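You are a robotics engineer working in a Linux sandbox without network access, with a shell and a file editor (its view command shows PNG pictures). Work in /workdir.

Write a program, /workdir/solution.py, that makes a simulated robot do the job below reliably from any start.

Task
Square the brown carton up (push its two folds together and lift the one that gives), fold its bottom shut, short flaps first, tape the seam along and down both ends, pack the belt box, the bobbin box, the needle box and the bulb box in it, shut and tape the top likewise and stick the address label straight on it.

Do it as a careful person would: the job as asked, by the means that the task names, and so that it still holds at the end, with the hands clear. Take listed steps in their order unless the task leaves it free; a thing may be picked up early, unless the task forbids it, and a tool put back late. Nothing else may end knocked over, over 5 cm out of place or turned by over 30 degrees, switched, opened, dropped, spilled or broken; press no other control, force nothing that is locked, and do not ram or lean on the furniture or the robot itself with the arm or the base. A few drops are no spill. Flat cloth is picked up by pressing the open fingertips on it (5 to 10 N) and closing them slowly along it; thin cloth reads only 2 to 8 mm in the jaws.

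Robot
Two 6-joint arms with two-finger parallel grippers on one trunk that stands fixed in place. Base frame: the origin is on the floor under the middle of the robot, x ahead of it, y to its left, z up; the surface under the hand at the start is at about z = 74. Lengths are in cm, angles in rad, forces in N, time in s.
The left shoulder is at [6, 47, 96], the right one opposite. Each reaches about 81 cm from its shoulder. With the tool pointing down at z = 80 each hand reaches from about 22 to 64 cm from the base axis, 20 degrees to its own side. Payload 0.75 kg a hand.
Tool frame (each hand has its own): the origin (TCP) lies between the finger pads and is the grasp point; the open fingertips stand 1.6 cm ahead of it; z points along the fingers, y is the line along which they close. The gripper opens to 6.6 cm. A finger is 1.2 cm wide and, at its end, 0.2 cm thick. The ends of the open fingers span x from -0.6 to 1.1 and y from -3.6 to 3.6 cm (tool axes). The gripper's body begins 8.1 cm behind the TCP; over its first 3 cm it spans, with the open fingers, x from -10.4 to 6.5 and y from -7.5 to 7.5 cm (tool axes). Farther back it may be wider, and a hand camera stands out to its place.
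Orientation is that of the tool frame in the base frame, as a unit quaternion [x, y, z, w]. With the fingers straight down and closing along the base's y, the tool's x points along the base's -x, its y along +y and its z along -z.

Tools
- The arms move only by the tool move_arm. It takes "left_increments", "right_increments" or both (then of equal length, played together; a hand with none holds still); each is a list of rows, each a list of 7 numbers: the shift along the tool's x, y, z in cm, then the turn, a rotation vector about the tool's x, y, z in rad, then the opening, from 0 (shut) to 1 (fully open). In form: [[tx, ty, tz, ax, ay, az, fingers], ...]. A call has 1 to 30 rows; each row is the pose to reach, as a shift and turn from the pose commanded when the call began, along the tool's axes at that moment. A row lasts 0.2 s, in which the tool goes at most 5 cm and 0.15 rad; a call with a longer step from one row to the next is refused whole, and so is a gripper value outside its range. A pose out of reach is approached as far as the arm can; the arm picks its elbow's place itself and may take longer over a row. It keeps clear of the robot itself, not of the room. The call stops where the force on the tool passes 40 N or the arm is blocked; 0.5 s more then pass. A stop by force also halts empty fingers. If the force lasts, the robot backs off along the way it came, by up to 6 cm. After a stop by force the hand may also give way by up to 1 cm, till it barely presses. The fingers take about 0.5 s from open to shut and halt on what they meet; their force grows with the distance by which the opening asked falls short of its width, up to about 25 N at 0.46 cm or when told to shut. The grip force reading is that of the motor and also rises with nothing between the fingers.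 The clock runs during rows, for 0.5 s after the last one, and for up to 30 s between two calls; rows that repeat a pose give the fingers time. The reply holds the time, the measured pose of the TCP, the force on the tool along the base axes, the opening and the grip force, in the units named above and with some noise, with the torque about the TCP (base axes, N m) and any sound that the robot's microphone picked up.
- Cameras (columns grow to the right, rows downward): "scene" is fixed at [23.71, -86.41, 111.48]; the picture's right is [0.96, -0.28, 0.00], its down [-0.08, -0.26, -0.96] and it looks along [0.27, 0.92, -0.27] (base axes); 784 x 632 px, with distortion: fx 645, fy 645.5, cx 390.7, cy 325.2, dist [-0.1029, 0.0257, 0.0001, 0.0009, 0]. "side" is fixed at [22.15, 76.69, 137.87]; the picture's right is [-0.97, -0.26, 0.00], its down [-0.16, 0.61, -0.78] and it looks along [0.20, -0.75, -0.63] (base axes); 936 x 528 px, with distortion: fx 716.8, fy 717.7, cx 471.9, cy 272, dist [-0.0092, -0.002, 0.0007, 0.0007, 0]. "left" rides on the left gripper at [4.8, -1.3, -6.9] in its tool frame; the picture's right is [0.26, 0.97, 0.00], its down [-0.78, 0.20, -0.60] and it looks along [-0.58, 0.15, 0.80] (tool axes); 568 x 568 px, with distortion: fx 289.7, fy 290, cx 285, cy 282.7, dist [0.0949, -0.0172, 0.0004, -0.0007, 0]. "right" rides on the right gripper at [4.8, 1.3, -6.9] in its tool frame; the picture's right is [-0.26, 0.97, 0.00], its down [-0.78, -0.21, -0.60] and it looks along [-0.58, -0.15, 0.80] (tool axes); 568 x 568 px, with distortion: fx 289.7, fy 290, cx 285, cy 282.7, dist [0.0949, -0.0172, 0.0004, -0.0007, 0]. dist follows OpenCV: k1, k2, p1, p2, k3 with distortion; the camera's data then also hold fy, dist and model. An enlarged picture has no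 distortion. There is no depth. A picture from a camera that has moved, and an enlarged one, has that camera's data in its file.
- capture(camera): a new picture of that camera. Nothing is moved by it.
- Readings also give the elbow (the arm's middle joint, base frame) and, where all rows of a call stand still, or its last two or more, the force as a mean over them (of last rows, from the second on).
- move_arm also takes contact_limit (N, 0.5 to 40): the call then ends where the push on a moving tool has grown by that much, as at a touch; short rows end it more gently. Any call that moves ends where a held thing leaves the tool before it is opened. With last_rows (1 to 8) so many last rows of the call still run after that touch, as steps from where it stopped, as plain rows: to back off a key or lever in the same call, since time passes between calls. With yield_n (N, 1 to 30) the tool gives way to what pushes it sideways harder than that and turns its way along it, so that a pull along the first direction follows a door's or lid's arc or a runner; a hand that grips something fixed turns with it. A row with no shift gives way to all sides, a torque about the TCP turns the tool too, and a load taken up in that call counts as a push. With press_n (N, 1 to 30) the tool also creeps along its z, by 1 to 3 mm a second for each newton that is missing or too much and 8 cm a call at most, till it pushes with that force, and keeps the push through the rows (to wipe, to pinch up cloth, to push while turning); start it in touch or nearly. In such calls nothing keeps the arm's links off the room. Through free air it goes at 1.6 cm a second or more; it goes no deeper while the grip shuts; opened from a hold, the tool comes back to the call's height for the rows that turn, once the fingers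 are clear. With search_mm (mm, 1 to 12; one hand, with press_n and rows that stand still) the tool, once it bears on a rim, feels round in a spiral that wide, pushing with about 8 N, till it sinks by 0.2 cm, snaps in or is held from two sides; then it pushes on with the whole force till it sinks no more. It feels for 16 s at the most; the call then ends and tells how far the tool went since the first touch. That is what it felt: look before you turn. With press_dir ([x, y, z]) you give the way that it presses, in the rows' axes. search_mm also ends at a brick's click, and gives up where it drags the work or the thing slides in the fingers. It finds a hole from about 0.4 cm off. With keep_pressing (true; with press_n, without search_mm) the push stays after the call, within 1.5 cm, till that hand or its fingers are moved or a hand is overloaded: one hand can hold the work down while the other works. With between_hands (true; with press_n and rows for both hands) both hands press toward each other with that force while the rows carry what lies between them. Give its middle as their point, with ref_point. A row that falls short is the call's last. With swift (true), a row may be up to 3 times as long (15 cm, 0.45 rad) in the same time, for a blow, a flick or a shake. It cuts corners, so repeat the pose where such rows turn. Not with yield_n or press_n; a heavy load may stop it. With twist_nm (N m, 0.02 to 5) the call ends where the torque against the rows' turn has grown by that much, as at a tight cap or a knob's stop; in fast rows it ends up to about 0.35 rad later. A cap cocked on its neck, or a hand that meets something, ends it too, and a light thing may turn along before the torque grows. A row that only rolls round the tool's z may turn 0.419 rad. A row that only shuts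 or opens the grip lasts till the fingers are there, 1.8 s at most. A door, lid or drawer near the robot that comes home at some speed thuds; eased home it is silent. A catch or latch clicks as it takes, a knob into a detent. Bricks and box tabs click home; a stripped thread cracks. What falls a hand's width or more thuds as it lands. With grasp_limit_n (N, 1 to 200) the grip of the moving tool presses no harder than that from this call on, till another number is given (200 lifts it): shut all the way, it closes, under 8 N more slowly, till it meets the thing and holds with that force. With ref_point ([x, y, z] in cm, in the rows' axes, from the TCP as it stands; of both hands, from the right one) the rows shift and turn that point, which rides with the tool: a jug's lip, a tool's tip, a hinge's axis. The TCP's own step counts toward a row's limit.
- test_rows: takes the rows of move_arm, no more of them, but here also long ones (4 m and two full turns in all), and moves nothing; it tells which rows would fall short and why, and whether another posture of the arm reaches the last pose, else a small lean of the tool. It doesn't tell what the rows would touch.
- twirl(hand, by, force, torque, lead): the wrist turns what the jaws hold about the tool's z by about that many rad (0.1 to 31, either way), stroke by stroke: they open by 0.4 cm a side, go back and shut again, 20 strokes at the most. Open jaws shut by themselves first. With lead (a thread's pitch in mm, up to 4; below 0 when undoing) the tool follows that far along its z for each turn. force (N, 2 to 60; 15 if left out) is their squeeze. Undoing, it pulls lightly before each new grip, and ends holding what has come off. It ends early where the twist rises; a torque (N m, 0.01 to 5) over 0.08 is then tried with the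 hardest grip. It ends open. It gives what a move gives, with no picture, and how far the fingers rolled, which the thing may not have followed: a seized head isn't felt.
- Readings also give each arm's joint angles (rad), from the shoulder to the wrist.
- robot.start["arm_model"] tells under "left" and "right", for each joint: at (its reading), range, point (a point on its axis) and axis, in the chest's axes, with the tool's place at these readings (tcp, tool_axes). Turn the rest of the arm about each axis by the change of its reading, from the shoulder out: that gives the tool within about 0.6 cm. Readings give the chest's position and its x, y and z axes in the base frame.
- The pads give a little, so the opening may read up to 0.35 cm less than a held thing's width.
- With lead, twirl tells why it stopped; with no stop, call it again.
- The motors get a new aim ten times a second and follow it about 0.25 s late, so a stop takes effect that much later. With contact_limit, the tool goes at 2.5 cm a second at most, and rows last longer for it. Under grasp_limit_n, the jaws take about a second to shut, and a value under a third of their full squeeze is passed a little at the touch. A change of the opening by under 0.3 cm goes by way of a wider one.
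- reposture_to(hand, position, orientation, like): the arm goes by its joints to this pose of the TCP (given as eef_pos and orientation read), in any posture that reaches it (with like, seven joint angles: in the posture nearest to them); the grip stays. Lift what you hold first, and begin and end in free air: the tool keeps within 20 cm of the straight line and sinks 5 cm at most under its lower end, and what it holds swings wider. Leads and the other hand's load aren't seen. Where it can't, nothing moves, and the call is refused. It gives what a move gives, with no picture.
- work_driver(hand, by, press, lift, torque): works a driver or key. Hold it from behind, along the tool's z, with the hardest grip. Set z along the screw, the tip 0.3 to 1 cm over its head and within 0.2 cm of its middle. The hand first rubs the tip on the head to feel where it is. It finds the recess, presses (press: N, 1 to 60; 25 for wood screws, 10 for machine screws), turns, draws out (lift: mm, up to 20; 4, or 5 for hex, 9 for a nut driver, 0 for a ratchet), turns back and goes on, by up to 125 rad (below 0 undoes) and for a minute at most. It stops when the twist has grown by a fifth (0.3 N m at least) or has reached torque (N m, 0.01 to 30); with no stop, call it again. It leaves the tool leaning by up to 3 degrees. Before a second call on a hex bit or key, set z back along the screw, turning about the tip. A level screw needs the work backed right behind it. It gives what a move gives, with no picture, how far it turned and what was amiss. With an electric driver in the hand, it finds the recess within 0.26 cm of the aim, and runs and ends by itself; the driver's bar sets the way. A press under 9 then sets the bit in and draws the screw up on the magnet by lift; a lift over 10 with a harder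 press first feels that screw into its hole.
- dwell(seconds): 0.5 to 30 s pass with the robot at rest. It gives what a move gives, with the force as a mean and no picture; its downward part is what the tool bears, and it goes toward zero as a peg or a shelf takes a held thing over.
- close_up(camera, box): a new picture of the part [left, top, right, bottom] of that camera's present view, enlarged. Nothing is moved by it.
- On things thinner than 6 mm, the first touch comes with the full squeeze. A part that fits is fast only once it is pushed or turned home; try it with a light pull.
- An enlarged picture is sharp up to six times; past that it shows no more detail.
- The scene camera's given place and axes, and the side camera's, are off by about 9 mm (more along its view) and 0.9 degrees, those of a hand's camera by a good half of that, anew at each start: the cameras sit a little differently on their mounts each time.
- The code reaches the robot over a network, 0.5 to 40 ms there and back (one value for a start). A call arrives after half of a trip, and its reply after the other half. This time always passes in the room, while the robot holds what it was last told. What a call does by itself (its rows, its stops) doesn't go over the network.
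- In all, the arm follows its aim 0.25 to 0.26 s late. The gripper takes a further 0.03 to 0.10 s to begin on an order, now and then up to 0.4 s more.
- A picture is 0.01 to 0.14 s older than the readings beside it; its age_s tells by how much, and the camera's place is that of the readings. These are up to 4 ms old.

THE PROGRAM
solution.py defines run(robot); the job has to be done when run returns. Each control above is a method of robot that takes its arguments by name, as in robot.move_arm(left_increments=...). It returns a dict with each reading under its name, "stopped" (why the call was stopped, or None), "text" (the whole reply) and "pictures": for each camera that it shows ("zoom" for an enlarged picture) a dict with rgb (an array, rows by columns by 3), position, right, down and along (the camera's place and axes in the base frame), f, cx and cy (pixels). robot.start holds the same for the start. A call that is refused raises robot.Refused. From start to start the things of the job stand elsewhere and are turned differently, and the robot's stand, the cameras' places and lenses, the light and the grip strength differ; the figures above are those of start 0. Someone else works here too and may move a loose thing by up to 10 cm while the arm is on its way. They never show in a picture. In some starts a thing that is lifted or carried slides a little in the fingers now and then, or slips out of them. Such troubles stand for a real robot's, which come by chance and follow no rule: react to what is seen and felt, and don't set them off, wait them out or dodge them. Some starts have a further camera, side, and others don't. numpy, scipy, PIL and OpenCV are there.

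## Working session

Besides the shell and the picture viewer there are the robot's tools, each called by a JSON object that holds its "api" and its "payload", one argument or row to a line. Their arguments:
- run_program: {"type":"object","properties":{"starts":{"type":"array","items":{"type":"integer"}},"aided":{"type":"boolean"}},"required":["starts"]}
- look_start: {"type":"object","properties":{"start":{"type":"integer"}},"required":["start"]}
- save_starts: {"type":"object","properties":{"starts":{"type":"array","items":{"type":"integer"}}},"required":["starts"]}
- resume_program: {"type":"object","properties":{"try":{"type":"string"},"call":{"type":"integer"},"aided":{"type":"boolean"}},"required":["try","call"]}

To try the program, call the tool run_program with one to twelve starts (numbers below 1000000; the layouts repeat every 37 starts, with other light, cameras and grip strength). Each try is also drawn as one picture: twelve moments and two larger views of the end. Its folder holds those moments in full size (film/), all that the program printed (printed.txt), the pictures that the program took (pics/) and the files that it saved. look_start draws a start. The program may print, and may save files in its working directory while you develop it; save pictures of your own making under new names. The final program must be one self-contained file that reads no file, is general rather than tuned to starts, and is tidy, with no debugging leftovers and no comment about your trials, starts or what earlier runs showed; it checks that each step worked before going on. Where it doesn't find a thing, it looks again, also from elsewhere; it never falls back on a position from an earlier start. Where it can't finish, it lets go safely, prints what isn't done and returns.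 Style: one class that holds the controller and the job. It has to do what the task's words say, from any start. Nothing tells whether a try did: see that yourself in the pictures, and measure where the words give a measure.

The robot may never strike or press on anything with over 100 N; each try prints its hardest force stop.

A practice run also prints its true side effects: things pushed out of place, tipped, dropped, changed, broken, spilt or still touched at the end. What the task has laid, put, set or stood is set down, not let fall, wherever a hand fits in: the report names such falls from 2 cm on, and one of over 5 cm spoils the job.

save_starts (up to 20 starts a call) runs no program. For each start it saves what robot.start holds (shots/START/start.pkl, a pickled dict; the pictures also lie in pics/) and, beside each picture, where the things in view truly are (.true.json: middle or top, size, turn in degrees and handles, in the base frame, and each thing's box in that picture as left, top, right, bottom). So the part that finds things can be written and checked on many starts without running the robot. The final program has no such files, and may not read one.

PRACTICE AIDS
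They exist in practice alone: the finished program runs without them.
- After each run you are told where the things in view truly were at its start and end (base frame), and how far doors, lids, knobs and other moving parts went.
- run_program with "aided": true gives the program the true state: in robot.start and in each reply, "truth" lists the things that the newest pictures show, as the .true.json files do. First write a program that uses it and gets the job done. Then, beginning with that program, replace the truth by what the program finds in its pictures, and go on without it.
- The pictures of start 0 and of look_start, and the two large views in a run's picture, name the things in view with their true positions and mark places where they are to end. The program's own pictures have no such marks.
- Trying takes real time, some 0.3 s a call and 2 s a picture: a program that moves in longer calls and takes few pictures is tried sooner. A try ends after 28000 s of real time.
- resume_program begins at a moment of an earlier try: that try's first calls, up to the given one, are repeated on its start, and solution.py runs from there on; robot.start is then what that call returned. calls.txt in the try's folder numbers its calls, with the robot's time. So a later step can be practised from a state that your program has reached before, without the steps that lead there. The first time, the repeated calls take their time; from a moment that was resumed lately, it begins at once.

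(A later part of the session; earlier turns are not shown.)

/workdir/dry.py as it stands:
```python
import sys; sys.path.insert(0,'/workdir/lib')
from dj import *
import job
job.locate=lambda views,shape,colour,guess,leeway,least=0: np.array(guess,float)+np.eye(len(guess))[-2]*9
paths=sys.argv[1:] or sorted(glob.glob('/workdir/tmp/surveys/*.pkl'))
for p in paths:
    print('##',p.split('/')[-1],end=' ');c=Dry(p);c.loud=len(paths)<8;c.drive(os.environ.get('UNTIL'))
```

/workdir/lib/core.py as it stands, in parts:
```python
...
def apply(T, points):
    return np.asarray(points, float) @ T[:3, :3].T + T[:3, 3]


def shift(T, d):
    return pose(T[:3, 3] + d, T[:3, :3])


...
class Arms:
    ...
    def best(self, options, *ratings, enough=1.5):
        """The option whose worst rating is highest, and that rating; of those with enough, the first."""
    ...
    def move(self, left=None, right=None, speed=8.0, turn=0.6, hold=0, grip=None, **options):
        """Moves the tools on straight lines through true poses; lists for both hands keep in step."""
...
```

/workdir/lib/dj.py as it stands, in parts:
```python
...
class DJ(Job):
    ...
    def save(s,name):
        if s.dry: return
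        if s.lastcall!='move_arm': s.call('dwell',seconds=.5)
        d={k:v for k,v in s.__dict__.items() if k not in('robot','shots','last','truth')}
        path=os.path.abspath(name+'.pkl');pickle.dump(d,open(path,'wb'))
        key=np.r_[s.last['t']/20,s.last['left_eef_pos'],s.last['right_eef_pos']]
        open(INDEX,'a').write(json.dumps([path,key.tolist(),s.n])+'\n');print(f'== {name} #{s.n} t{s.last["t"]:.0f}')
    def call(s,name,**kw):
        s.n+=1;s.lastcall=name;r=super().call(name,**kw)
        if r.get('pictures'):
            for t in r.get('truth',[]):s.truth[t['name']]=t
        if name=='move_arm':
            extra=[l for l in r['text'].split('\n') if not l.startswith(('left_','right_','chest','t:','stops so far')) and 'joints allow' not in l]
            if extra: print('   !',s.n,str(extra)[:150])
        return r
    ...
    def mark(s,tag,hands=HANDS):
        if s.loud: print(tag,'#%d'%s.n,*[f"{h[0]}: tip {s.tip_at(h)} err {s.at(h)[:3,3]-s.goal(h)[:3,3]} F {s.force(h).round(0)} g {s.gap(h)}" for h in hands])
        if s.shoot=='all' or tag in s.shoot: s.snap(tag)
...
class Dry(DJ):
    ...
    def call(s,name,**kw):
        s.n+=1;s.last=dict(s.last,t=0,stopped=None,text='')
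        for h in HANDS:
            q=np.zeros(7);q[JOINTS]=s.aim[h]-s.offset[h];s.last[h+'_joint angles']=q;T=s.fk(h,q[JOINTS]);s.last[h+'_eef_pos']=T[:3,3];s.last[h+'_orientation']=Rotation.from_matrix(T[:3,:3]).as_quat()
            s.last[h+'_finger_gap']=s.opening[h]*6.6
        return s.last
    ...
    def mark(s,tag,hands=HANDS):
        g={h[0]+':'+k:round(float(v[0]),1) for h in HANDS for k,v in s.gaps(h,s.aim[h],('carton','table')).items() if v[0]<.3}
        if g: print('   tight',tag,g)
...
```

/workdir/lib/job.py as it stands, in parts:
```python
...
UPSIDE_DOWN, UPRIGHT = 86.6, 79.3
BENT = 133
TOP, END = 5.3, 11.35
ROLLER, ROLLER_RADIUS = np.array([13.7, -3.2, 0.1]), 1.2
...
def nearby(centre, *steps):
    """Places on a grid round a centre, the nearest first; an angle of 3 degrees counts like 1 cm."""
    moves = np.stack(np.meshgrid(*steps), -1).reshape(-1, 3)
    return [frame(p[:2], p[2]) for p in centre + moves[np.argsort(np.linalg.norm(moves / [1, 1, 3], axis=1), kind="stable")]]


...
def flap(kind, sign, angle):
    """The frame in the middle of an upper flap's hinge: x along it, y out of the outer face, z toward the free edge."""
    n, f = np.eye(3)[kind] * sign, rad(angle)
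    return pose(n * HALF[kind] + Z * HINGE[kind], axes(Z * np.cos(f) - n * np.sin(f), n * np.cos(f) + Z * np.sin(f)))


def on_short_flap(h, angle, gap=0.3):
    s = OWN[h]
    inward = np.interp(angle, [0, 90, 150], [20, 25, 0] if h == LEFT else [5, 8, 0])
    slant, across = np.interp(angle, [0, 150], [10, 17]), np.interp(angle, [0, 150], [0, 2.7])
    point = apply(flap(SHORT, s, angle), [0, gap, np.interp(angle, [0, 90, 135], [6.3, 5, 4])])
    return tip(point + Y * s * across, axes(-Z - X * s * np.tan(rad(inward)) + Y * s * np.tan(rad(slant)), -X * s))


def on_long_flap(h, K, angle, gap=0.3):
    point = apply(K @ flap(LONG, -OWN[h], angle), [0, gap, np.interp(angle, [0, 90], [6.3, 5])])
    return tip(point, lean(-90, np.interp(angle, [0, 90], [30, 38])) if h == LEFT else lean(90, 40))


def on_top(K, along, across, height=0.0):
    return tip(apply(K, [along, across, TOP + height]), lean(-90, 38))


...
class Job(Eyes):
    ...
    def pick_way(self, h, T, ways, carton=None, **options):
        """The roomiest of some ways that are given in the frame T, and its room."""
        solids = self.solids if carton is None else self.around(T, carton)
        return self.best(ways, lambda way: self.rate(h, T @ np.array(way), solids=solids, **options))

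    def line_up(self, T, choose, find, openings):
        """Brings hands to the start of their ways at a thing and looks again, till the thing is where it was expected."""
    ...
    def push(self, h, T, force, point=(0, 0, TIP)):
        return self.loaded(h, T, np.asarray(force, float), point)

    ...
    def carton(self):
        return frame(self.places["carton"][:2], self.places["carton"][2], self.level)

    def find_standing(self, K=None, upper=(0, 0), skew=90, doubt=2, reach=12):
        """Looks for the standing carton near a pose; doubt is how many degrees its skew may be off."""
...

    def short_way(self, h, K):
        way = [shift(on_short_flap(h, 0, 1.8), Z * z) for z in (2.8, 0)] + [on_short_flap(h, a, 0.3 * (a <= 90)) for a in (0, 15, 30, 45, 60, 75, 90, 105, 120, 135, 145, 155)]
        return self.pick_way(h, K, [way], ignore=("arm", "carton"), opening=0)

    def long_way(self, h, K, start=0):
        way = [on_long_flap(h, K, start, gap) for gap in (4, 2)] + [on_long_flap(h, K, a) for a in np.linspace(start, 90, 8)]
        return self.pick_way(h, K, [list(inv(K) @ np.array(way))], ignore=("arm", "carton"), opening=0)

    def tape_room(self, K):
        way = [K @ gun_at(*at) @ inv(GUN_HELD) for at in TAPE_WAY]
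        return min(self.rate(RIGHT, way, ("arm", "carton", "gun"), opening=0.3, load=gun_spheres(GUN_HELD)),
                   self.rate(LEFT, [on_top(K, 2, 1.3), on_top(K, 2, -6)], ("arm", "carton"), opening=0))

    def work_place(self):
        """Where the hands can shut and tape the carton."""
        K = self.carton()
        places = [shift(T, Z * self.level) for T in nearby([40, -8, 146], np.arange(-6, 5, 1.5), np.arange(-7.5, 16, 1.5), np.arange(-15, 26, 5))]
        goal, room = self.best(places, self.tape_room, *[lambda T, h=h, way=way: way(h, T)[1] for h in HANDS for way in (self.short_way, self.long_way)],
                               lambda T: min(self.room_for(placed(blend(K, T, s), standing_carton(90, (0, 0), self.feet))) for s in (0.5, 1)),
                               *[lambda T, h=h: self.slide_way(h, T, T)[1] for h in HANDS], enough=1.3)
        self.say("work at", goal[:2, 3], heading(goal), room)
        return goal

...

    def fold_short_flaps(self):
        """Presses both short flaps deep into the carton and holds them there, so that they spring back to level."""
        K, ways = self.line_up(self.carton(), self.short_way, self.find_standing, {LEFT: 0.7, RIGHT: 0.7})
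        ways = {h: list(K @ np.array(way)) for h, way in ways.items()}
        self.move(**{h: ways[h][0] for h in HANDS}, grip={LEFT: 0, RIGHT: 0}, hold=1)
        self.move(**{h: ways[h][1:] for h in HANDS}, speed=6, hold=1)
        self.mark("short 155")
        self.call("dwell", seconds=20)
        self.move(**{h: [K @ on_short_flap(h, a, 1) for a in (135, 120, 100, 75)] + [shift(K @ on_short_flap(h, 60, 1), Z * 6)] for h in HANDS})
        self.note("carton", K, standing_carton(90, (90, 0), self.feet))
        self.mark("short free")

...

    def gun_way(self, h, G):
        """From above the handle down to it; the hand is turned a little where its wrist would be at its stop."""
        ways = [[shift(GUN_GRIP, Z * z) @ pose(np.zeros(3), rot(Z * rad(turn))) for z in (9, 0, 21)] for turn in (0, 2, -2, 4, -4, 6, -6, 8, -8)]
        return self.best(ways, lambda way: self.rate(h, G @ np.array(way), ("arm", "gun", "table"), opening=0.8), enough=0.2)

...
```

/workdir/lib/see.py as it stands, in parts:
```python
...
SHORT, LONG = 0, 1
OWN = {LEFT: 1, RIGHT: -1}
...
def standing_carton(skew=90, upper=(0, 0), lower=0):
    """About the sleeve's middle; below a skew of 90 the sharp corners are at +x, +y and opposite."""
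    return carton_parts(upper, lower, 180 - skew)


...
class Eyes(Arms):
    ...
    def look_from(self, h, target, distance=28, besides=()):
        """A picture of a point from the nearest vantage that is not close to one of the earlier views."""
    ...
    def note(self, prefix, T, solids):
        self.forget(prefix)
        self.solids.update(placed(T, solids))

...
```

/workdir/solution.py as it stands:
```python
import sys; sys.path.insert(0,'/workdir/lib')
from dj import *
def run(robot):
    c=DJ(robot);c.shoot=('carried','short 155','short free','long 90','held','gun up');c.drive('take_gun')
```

{"api": "resume_program", "payload": {
  "try": "074_start3",
  "call": 189,
  "aided": true
}}

```text
start 3: the program ran to its end; ended at 398 s after 47 calls; force stops 0; side effects: pk gun is still touched; pk carton back bottom is still touched; picture: runs/075_start3/film.png
truly, at the start (base frame, cm): brown carton middle [49.9, 3.3, 74.2], turned -92.0 degrees; belt box middle [59.5, 30.8, 75.9], turned -90.0 degrees; brown carton inside top [45.4, 3.5, 81.8], turned -92.0 degrees; bobbin box middle [51.0, 30.7, 75.8], turned -95.0 degrees; needle box middle [41.2, 35.8, 75.6], turned -4.0 degrees; bulb box middle [40.8, 27.3, 76.1], turned 1.0 degrees; address label middle [71.2, -20.6, 81.5], turned -88.0 degrees; brown carton back bottom flap middle [40.6, -11.4, 75.1], turned to 0.0 degrees (shut 90.0, open 0.0); brown carton right bottom flap middle [40.9, -14.9, 74.4], turned to -0.0 degrees (shut 90.0, open 0.0); brown carton front bottom flap middle [41.0, 3.6, 74.2], turned to 0.0 degrees (shut 90.0, open 0.0); brown carton back wall middle [49.5, -11.6, 75.1], turned to 178.0 degrees (shut 90.0, open 0.0); brown carton left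 bottom flap middle [41.5, 7.1, 74.8], turned to 0.0 degrees (shut 90.0, open 0.0); brown carton right wall middle [49.4, -15.2, 74.4], turned to 2.0 degrees (shut 90.0, open 0.0); brown carton left wall middle [50.0, 6.8, 74.8], turned to 2.0 degrees (shut 90.0, open 0.0); brown carton back top flap middle [58.3, -11.9, 75.1], turned to 0.0 degrees (shut 90.0, open 0.0); brown carton right top flap middle [57.8, -15.4, 74.4], turned to -0.0 degrees (shut 90.0, open 0.0)
truly, at the end (base frame, cm): brown carton middle [37.5, -13.8, 86.6], turned -27.0 degrees; belt box middle [59.5, 30.8, 75.9], turned -90.0 degrees; bobbin box middle [51.0, 30.7, 75.8], turned -95.0 degrees; needle box middle [41.2, 35.8, 75.6], turned -4.0 degrees; bulb box middle [40.8, 27.3, 76.1], turned 1.0 degrees; address label middle [71.2, -20.6, 81.5], turned -88.0 degrees; brown carton left bottom flap middle [34.6, -3.7, 91.2], turned to 92.1 degrees (shut 90.0, open 0.0); brown carton back bottom flap middle [43.0, -3.7, 91.7], turned to 90.5 degrees (shut 90.0, open 0.0); brown carton front bottom flap middle [38.8, -11.1, 94.0], turned to 52.6 degrees (shut 90.0, open 0.0); red tape gun middle [56.4, -40.0, 92.5], turned 10.0 degrees; brown carton left wall middle [31.2, -1.9, 86.6], turned to 88.8 degrees (shut 90.0, open 0.0); brown carton back wall middle [44.8, -0.3, 86.6], turned to 91.2 degrees (shut 90.0, open 0.0); brown carton right bottom flap middle [47.7, -10.4, 91.1], turned to 93.2 degrees (shut 90.0, open 0.0); brown carton right wall middle [51.1, -12.2, 86.6], turned to 88.8 degrees (shut 90.0, open 0.0); brown carton left top flap middle [31.1, -1.8, 78.1], turned to -1.3 degrees (shut 90.0, open 0.0); brown carton front top flap middle [37.5, -13.7, 77.8], turned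 to 1.9 degrees (shut 90.0, open 0.0)
truly, parts that move: brown carton back bottom flap turns from 90 (shut) to 0 (open) degrees: 0 at the start, -1.4 to 90.5 on the way, 90.5 at the end; brown carton right bottom flap turns from 90 (shut) to 0 (open) degrees: -0 at the start, -1.4 to 143.9 on the way, 93.2 at the end; brown carton front bottom flap turns from 90 (shut) to 0 (open) degrees: 0 at the start, -1.6 to 89.8 on the way, 52.6 at the end; brown carton back wall turns from 90 (shut) to 0 (open) degrees: 178 at the start, 89.2 to 178 on the way, 91.2 at the end; brown carton left bottom flap turns from 90 (shut) to 0 (open) degrees: 0 at the start, -1.4 to 148.7 on the way, 92.1 at the end; brown carton right wall turns from 90 (shut) to 0 (open) degrees: 2 at the start, 2 to 90.8 on the way, 88.8 at the end; brown carton left wall turns from 90 (shut) to 0 (open) degrees: 2 at the start, 2 to 90.8 on the way, 88.8 at the end; brown carton back top flap turns from 90 (shut) to 0 (open) degrees: 0 at the start, -0.6 to 1.4 on the way, 0.9 at the end
resume /workdir/runs/074_start3/to_work.pkl 0.09
   standing [ 39.5  -8.  148.1  89.8  -0.6  -2.   -0.3  -2.8]
short 155 #197 l: tip [31.3 -5.1 88.4] err [1.3 0.2 0.8] F [-6. 13.  0.] g 0.0 r: tip [48.3 -9.5 88.2] err [-0.6  1.1  0.6] F [0. 1. 6.] g 0.0
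   T short 155 [37.5, -13.7, 86.6]y-23.0t90 fbf:-2 lbf:149 rbf:140 rw:86
short free #200 l: tip [ 33.2  -5.1 100.9] err [ 0.2  0.1 -0. ] F [-1.  2. -5.] g 0.0 r: tip [ 45.8 -10.5 101. ] err [-0.1  0.2  0.1] F [-14. -10.  -5.] g 0.0
   T short free [37.2, -14.1, 86.6]y-25.0t90 lbf:90 rbf:87 rw:87
== fold_short_flaps #202 t343
   standing [ 39.9  -7.9 155.2  87.9  90.   -0.5  90.   -2.7]
   standing [ 39.6  -7.2 155.2  88.2  90.   -0.5  90.   -2.7]
long 90 #218 l: tip [40.9 -5.2 93.8] err [ 0.2 -0.4  1.8] F [-4.  3.  6.] g 0.0 r: tip [39.3 -9.4 93.1] err [0.8 0.1 1.1] F [ 5.  2. 10.] g 0.0
   T long 90 [37.7, -13.5, 86.6]y-28.0t90 bbf:77 fbf:83 ftf:3 lbf:90 rbf:89 rw:89
held #222 l: tip [37.6 -7.1 92.2] err [ 1.1 -0.6  4.1] F [ 0.  2. 18.] g 0.0 r: tip [ 36.  -15.5  97.9] err [ 0.2 -0.1  0. ] F [ 9.  6. -0.] g 0.0
   T held [37.5, -13.8, 86.6]y-27.0t90 bbf:90 fbf:53 ftf:2 lbf:91 rbf:92 rw:89
== fold_long_flaps #224 t377
gun grip #233 l: tip [37.6 -7.2 92.1] err [ 1.  -0.6  4.1] F [ 1. -0. 18.] g 0.0 r: tip [ 50.7 -42.8  74.5] err [-0.1 -0.1 -0.1] F [-6.  0.  4.] g 2.2
gun up #234 l: tip [37.5 -7.2 92.1] err [ 1.  -0.6  4. ] F [ 0. -0. 18.] g 0.0 r: tip [ 50.4 -43.5  94.8] err [-0.3 -0.7 -0.8] F [-0. -1. -9.] g 2.17
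   T gun up [37.5, -13.8, 86.6]y-27.0t90 bbf:90 fbf:53 ftf:2 lbf:92 rbf:93 rw:89
== take_gun #236 t398
real 90s
```

View /workdir/tmp/m.png

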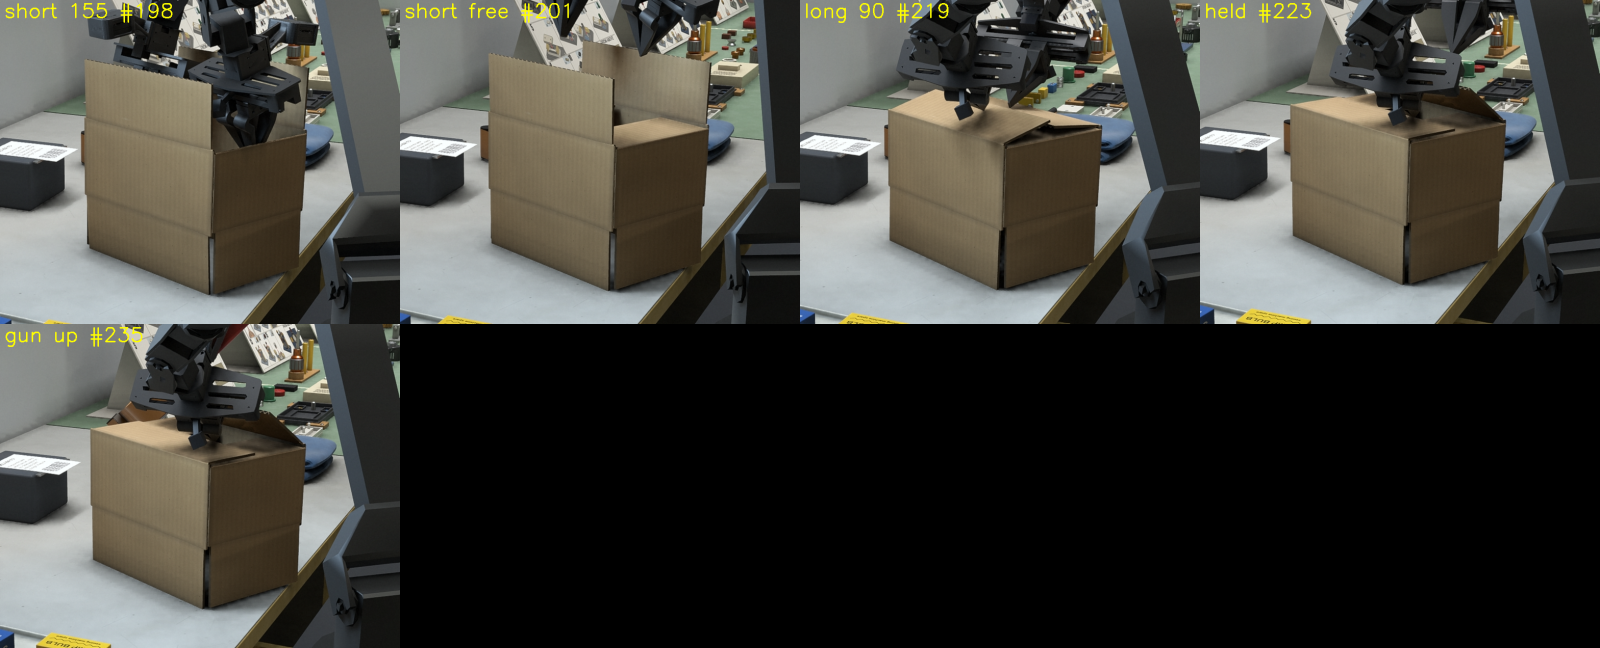

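```bash
cd /workdir; python - <<'E'
s=open('/workdir/lib/job.py').read()
s=s.replace('''def on_short_flap(h, angle, gap=0.3):
    s = OWN[h]
    inward = np.interp(angle, [0, 90, 150], [20, 25, 0] if h == LEFT else [5, 8, 0])
    slant, across = np.interp(angle, [0, 150], [10, 17]), np.interp(angle, [0, 150], [0, 2.7])
''','''def on_short_flap(h, angle, slant, gap=0.3):
    s = OWN[h]
    inward = np.interp(angle, [0, 90, 150], [20, 25, 0] if h == LEFT else [5, 8, 0])
    slant, across = np.interp(angle, [0, 150], [10, slant]), np.interp(angle, [90, 150], [0, (slant - 4) / 6])
''')
a=s.index("    def short_way");b=s.index("    def tape_room")
s=s[:a]+'''    def short_way(self, h, K):
        ways = [[shift(on_short_flap(h, 0, slant, 1.8), Z * z) for z in (2.8, 0)] + [on_short_flap(h, a, slant) for a in SHORT_STEPS]
                for slant in (9, 13, 17)]
        return self.pick_way(h, K, ways, ignore=("arm", "carton"), opening=0)

    def long_way(self, h, K, start=0):
        way = [on_long_flap(h, K, start, gap) for gap in (4, 2)] + [on_long_flap(h, K, a) for a in np.linspace(start, 90, 8)]
        return self.pick_way(h, K, [list(inv(K) @ np.array(way))], ignore=("arm", "carton"), opening=0)

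'''+s[b:]
s=s.replace("BENT = 133","BENT = 133\nSHORT_STEPS = (0, 15, 30, 45, 60, 75, 90, 105, 120, 135, 145, 155)")
a=s.index("    def fold_short_flaps");b=s.index("    def gun_way")
s=s[:a]+'''    def fold(self, K, kind, ways, angles, force):
        """Both hands shut their fingers and follow their ways, pushing two flaps through these angles."""
        self.move(**{h: K @ ways[h][0] for h in HANDS}, grip={LEFT: 0, RIGHT: 0}, hold=1)
        pushes = {h: [self.push(h, K @ T, -(K @ flap(kind, OWN[h] * (1 - 2 * kind), a))[:3, 1] * np.interp(a, [angles[0], 40 + angles[0] / 2, angles[-1]], [0, 2, force]))
                      for T, a in zip(ways[h][2:], angles)] for h in HANDS}
        return self.move(**{h: [K @ ways[h][1]] + pushes[h] for h in HANDS}, speed=6, hold=1)

    def fold_short_flaps(self):
        """Presses both short flaps deep into the carton and holds them there, so that they spring back to level."""
        K, ways = self.line_up(self.carton(), self.short_way, self.find_standing, {LEFT: 0.7, RIGHT: 0.7})
        self.fold(K, SHORT, ways, SHORT_STEPS, 3.5)
        self.mark("short 155")
        self.call("dwell", seconds=20)
        self.move(**{h: [shift(K @ ways[h][i], Z * z) for i, z in ((-2, 0), (-3, 0.3), (-5, 0.8), (-7, 1), (-8, 6))] for h in HANDS})
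        self.note("carton", K, standing_carton(90, (90, 0), self.feet))
        self.mark("short free")

    def fold_long_flaps(self, start=0):
        """Shuts both long flaps; the left fingertips stay on the seam and keep them down."""
        K, ways = self.line_up(self.carton(), lambda h, K: self.long_way(h, K, start), lambda: self.find_standing(upper=(90, start)), {LEFT: 0.7, RIGHT: 0.7})
        self.fold(K, LONG, ways, np.linspace(start, 90, 8), 7)
        self.mark("long 90")
        self.call("dwell", seconds=15)
        self.move(left=[on_top(K, 1, -1.5, 0.9), on_top(K, 2, 1.2, 0.9)], speed=4, hold=1)
        self.move(left=self.push(LEFT, on_top(K, 2, 1.2, 0.3), -11 * Z), speed=4, hold=1)
        self.mark("across")
        self.note("carton", K, standing_carton(90, (90, 90), self.feet))
        self.move(right=[shift(self.at(RIGHT), K[:3, 1] * d + Z * z) for d, z in ((0, 1), (5, 5))])
        self.look_from(RIGHT, apply(K, [-4, 2, TOP]), 27)
        self.find_standing(upper=(90, 80))
        self.mark("held")

'''+s[b:]
s=s.replace("nearby([40, -8, 146], np.arange(-6, 5, 1.5), np.arange(-7.5, 16, 1.5)","nearby([38.5, -9, 145], np.arange(-4.5, 7, 1.5), np.arange(-6, 17, 1.5)")
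s=s.replace("goal, room = self.best(places, self.tape_room, ","goal, room = self.best(places, lambda T: self.tape_room(T) - 1, ")
open('/workdir/lib/job.py','w').write(s)
s=open('/workdir/lib/dj.py').read()
s=s.replace("key=np.r_[s.last['t']/20","key=np.r_[s.last['t']/20")
open('/workdir/lib/dj.py','w').write(s)
E
python dry.py runs/073_start3/square_up.pkl; sed -i "s/c.shoot=.*/c.shoot=('short 155','long 90','across','held','gun up');c.drive('take_gun')/" solution.py
```

```text
## square_up.pkl    work at [40. -9.] 145.0 1.3
   standing [38.8 -3.5 69.7 90.   0.   0.   0.   0. ]
   standing [ 39.6  -7.4 122.4  90.    0.    0.    0.    0. ]
   standing [ 39.6  -7.4 122.4  90.    0.    0.    0.    0. ]
   standing [ 40.  -9. 145.  90.   0.   0.   0.   0.]
   standing [ 40.  -9. 145.  90.   0.   0.   0.   0.]
   standing [ 40.  -9. 145.  90.  90.   0.  90.   0.]
   standing [ 40.  -9. 145.  90.  90.  80.  90.  80.]
   tight gun grip {'r:gun handle': -1.1}
real 1s
```

{"api": "resume_program", "payload": {
  "try": "073_start3",
  "call": 154,
  "aided": true
}}

```text
start 3: the program ran to its end; ended at 400 s after 76 calls; force stops 0; side effects: pk carton front bottom is still touched; pk gun is still touched; pk carton back bottom is still touched; picture: runs/076_start3/film.png
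truly, at the start (base frame, cm): brown carton middle [49.9, 3.3, 74.2], turned -92.0 degrees; belt box middle [59.5, 30.8, 75.9], turned -90.0 degrees; brown carton inside top [45.4, 3.5, 81.8], turned -92.0 degrees; bobbin box middle [51.0, 30.7, 75.8], turned -95.0 degrees; needle box middle [41.2, 35.8, 75.6], turned -4.0 degrees; bulb box middle [40.8, 27.3, 76.1], turned 1.0 degrees; address label middle [71.2, -20.6, 81.5], turned -88.0 degrees; brown carton back bottom flap middle [40.6, -11.4, 75.1], turned to 0.0 degrees (shut 90.0, open 0.0); brown carton right bottom flap middle [40.9, -14.9, 74.4], turned to -0.0 degrees (shut 90.0, open 0.0); brown carton front bottom flap middle [41.0, 3.6, 74.2], turned to 0.0 degrees (shut 90.0, open 0.0); brown carton back wall middle [49.5, -11.6, 75.1], turned to 178.0 degrees (shut 90.0, open 0.0); brown carton left bottom flap middle [41.5, 7.1, 74.8], turned to 0.0 degrees (shut 90.0, open 0.0); brown carton right wall middle [49.4, -15.2, 74.4], turned to 2.0 degrees (shut 90.0, open 0.0); brown carton left wall middle [50.0, 6.8, 74.8], turned to 2.0 degrees (shut 90.0, open 0.0); brown carton back top flap middle [58.3, -11.9, 75.1], turned to 0.0 degrees (shut 90.0, open 0.0); brown carton right top flap middle [57.8, -15.4, 74.4], turned to -0.0 degrees (shut 90.0, open 0.0)
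truly, at the end (base frame, cm): brown carton middle [36.4, -14.0, 86.6], turned -36.0 degrees; belt box middle [59.5, 30.8, 75.9], turned -90.0 degrees; bobbin box middle [51.0, 30.7, 75.8], turned -95.0 degrees; needle box middle [41.2, 35.8, 75.6], turned -4.0 degrees; bulb box middle [40.8, 27.3, 76.1], turned 1.0 degrees; address label middle [71.2, -20.6, 81.5], turned -88.0 degrees; brown carton left bottom flap middle [34.8, -3.5, 90.2], turned to 107.0 degrees (shut 90.0, open 0.0); brown carton front bottom flap middle [38.6, -10.9, 91.6], turned to 91.3 degrees (shut 90.0, open 0.0); brown carton back bottom flap middle [43.2, -4.8, 91.9], turned to 87.3 degrees (shut 90.0, open 0.0); red tape gun middle [57.0, -40.0, 93.6], turned 11.0 degrees; brown carton left wall middle [31.9, -1.3, 86.6], turned to 89.4 degrees (shut 90.0, open 0.0); brown carton back wall middle [45.5, -1.7, 86.6], turned to 90.6 degrees (shut 90.0, open 0.0); brown carton right bottom flap middle [47.0, -12.2, 90.5], turned to 102.9 degrees (shut 90.0, open 0.0); brown carton right wall middle [50.0, -14.4, 86.6], turned to 89.4 degrees (shut 90.0, open 0.0); brown carton left top flap middle [31.8, -1.2, 78.1], turned to -1.3 degrees (shut 90.0, open 0.0); brown carton front top flap middle [36.5, -13.9, 77.8], turned to 3.1 degrees (shut 90.0, open 0.0)
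truly, parts that move: brown carton back bottom flap turns from 90 (shut) to 0 (open) degrees: 0 at the start, -1.4 to 90.6 on the way, 87.3 at the end; brown carton right bottom flap turns from 90 (shut) to 0 (open) degrees: -0 at the start, -1.4 to 156.1 on the way, 102.9 at the end; brown carton front bottom flap turns from 90 (shut) to 0 (open) degrees: 0 at the start, -1.5 to 91.3 on the way, 91.3 at the end; brown carton back wall turns from 90 (shut) to 0 (open) degrees: 178 at the start, 88.3 to 178 on the way, 90.6 at the end; brown carton left bottom flap turns from 90 (shut) to 0 (open) degrees: 0 at the start, -1.4 to 152.6 on the way, 107 at the end; brown carton right wall turns from 90 (shut) to 0 (open) degrees: 2 at the start, 2 to 91.7 on the way, 89.4 at the end; brown carton left wall turns from 90 (shut) to 0 (open) degrees: 2 at the start, 2 to 91.7 on the way, 89.4 at the end; brown carton back top flap turns from 90 (shut) to 0 (open) degrees: 0 at the start, 0 to 0.8 on the way, 0.2 at the end
resume /workdir/runs/073_start3/square_up.pkl 0.09
   work at [40. -9.] 145.0 1.3
   standing [38.7 -3.7 70.2 90.2  5.4  0.1  0.3  1.8]
carried #165 l: tip [33.6  2.  95.8] err [0.1 0.2 0.2] F [-0.  2.  5.] g 0.23 r: tip [ 45.6 -16.8  95.7] err [-0.1  0.1  0.1] F [1. 1. 6.] g 0.24
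   standing [ 39.7  -7.4 121.2  91.9  -3.2   4.6   1.6   2.8]
   standing [ 39.6  -7.4 121.6  91.7  -2.2   0.    1.2   1.9]
carried #179 l: tip [30.4 -2.9 95.4] err [-0.2 -0.2 -0.2] F [ 10. -13.   5.] g 0.23 r: tip [ 49.  -15.3  95.7] err [-0.1  0.1  0.1] F [-3. -2.  4.] g 0.24
   standing [ 39.6  -9.  146.9  89.5  -0.9   0.    1.4  -0.9]
== to_work #185 t309
   standing [ 39.5  -9.  146.3  90.3  -0.2   2.   -0.4  -2.7]
short 155 #193 l: tip [31.9 -4.4 88.1] err [1.5 0.2 0.8] F [-4. 13.  0.] g 0.0 r: tip [ 47.7 -13.2  87.6] err [-0.9  1.4  0. ] F [-15.  -7.   2.] g 0.0
   T short 155 [36.1, -14.6, 86.6]y-33.0t90 lbf:152 rbf:153 rw:87
short free #196 l: tip [ 34.1  -5.4 100.1] err [ 0.   0.  -0.2] F [-1.  1. -7.] g 0.0 r: tip [ 45.1 -12.5  99.9] err [ 0.   0.2 -0.4] F [-7. -4. -5.] g 0.0
== fold_short_flaps #196 t341
   standing [ 39.3  -7.9 147.2  90.1  90.    0.4  90.   -3.1]
long 90 #206 l: tip [40.7 -6.  92.5] err [ 0.4 -0.8  2.8] F [-5.  5. 14.] g 0.0 r: tip [ 38.2 -10.   92.5] err [0.8 0.6 1.9] F [ 4.  1. 16.] g 0.0
   T long 90 [36.4, -14.0, 86.6]y-36.0t90 bbf:91 fbf:91 ftf:3 lbf:94 rbf:95 rw:89
across #210 l: tip [37.3 -7.7 92.4] err [ 1.  -0.8  3.7] F [ 1. -1. 20.] g 0.0 r: tip [ 38.1 -10.   92.4] err [0.7 0.6 1.9] F [ 2.  0. 15.] g 0.0
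   T across [36.4, -14.0, 86.6]y-36.0t90 bbf:87 fbf:91 ftf:3 lbf:106 rbf:102 rw:89
   standing [ 40.1  -8.3 142.5  90.2  90.   80.   90.   84.6]
held #216 l: tip [37.3 -7.8 92.4] err [ 0.9 -0.8  3.7] F [ 2.  1. 22.] g 0.0 r: tip [ 38.1 -21.1 104.2] err [ 0.1 -0.2  0.2] F [ 1. -1. -6.] g 6.6
   T held [36.4, -14.0, 86.6]y-36.0t90 bbf:87 fbf:91 ftf:3 lbf:107 rbf:103 rw:89
== fold_long_flaps #218 t378
gun grip #227 l: tip [37.3 -7.8 92.4] err [ 0.9 -0.8  3.7] F [ 1.  0. 21.] g 0.0 r: tip [ 50.8 -42.9  74.6] err [ 0.  -0.1 -0. ] F [ 0. -1.  4.] g 2.18
gun up #228 l: tip [37.3 -7.8 92.4] err [ 0.9 -0.8  3.7] F [ 0.  1. 21.] g 0.0 r: tip [ 50.6 -43.7  94.8] err [-0.1 -0.9 -0.8] F [  0.   0. -10.] g 2.17
   T gun up [36.4, -14.0, 86.6]y-36.0t90 bbf:87 fbf:91 ftf:3 lbf:107 rbf:103 rw:89
== take_gun #230 t400
real 121s
```

```bash
cd /workdir; wc -l lib/*.py; cat solution.py
```

```text
    43 lib/base.py
   409 lib/core.py
    90 lib/ctl.py
   105 lib/dev.py
   104 lib/dj.py
    18 lib/dj_v1.py
   467 lib/job.py
    30 lib/job0.py
   175 lib/job_v1.py
   266 lib/job_v2.py
   385 lib/see.py
    26 lib/vis.py
  2118 total
import sys; sys.path.insert(0,'/workdir/lib')
from dj import *
def run(robot):
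    c=DJ(robot);c.shoot=('short 155','long 90','across','held','gun up');c.drive('take_gun')
```

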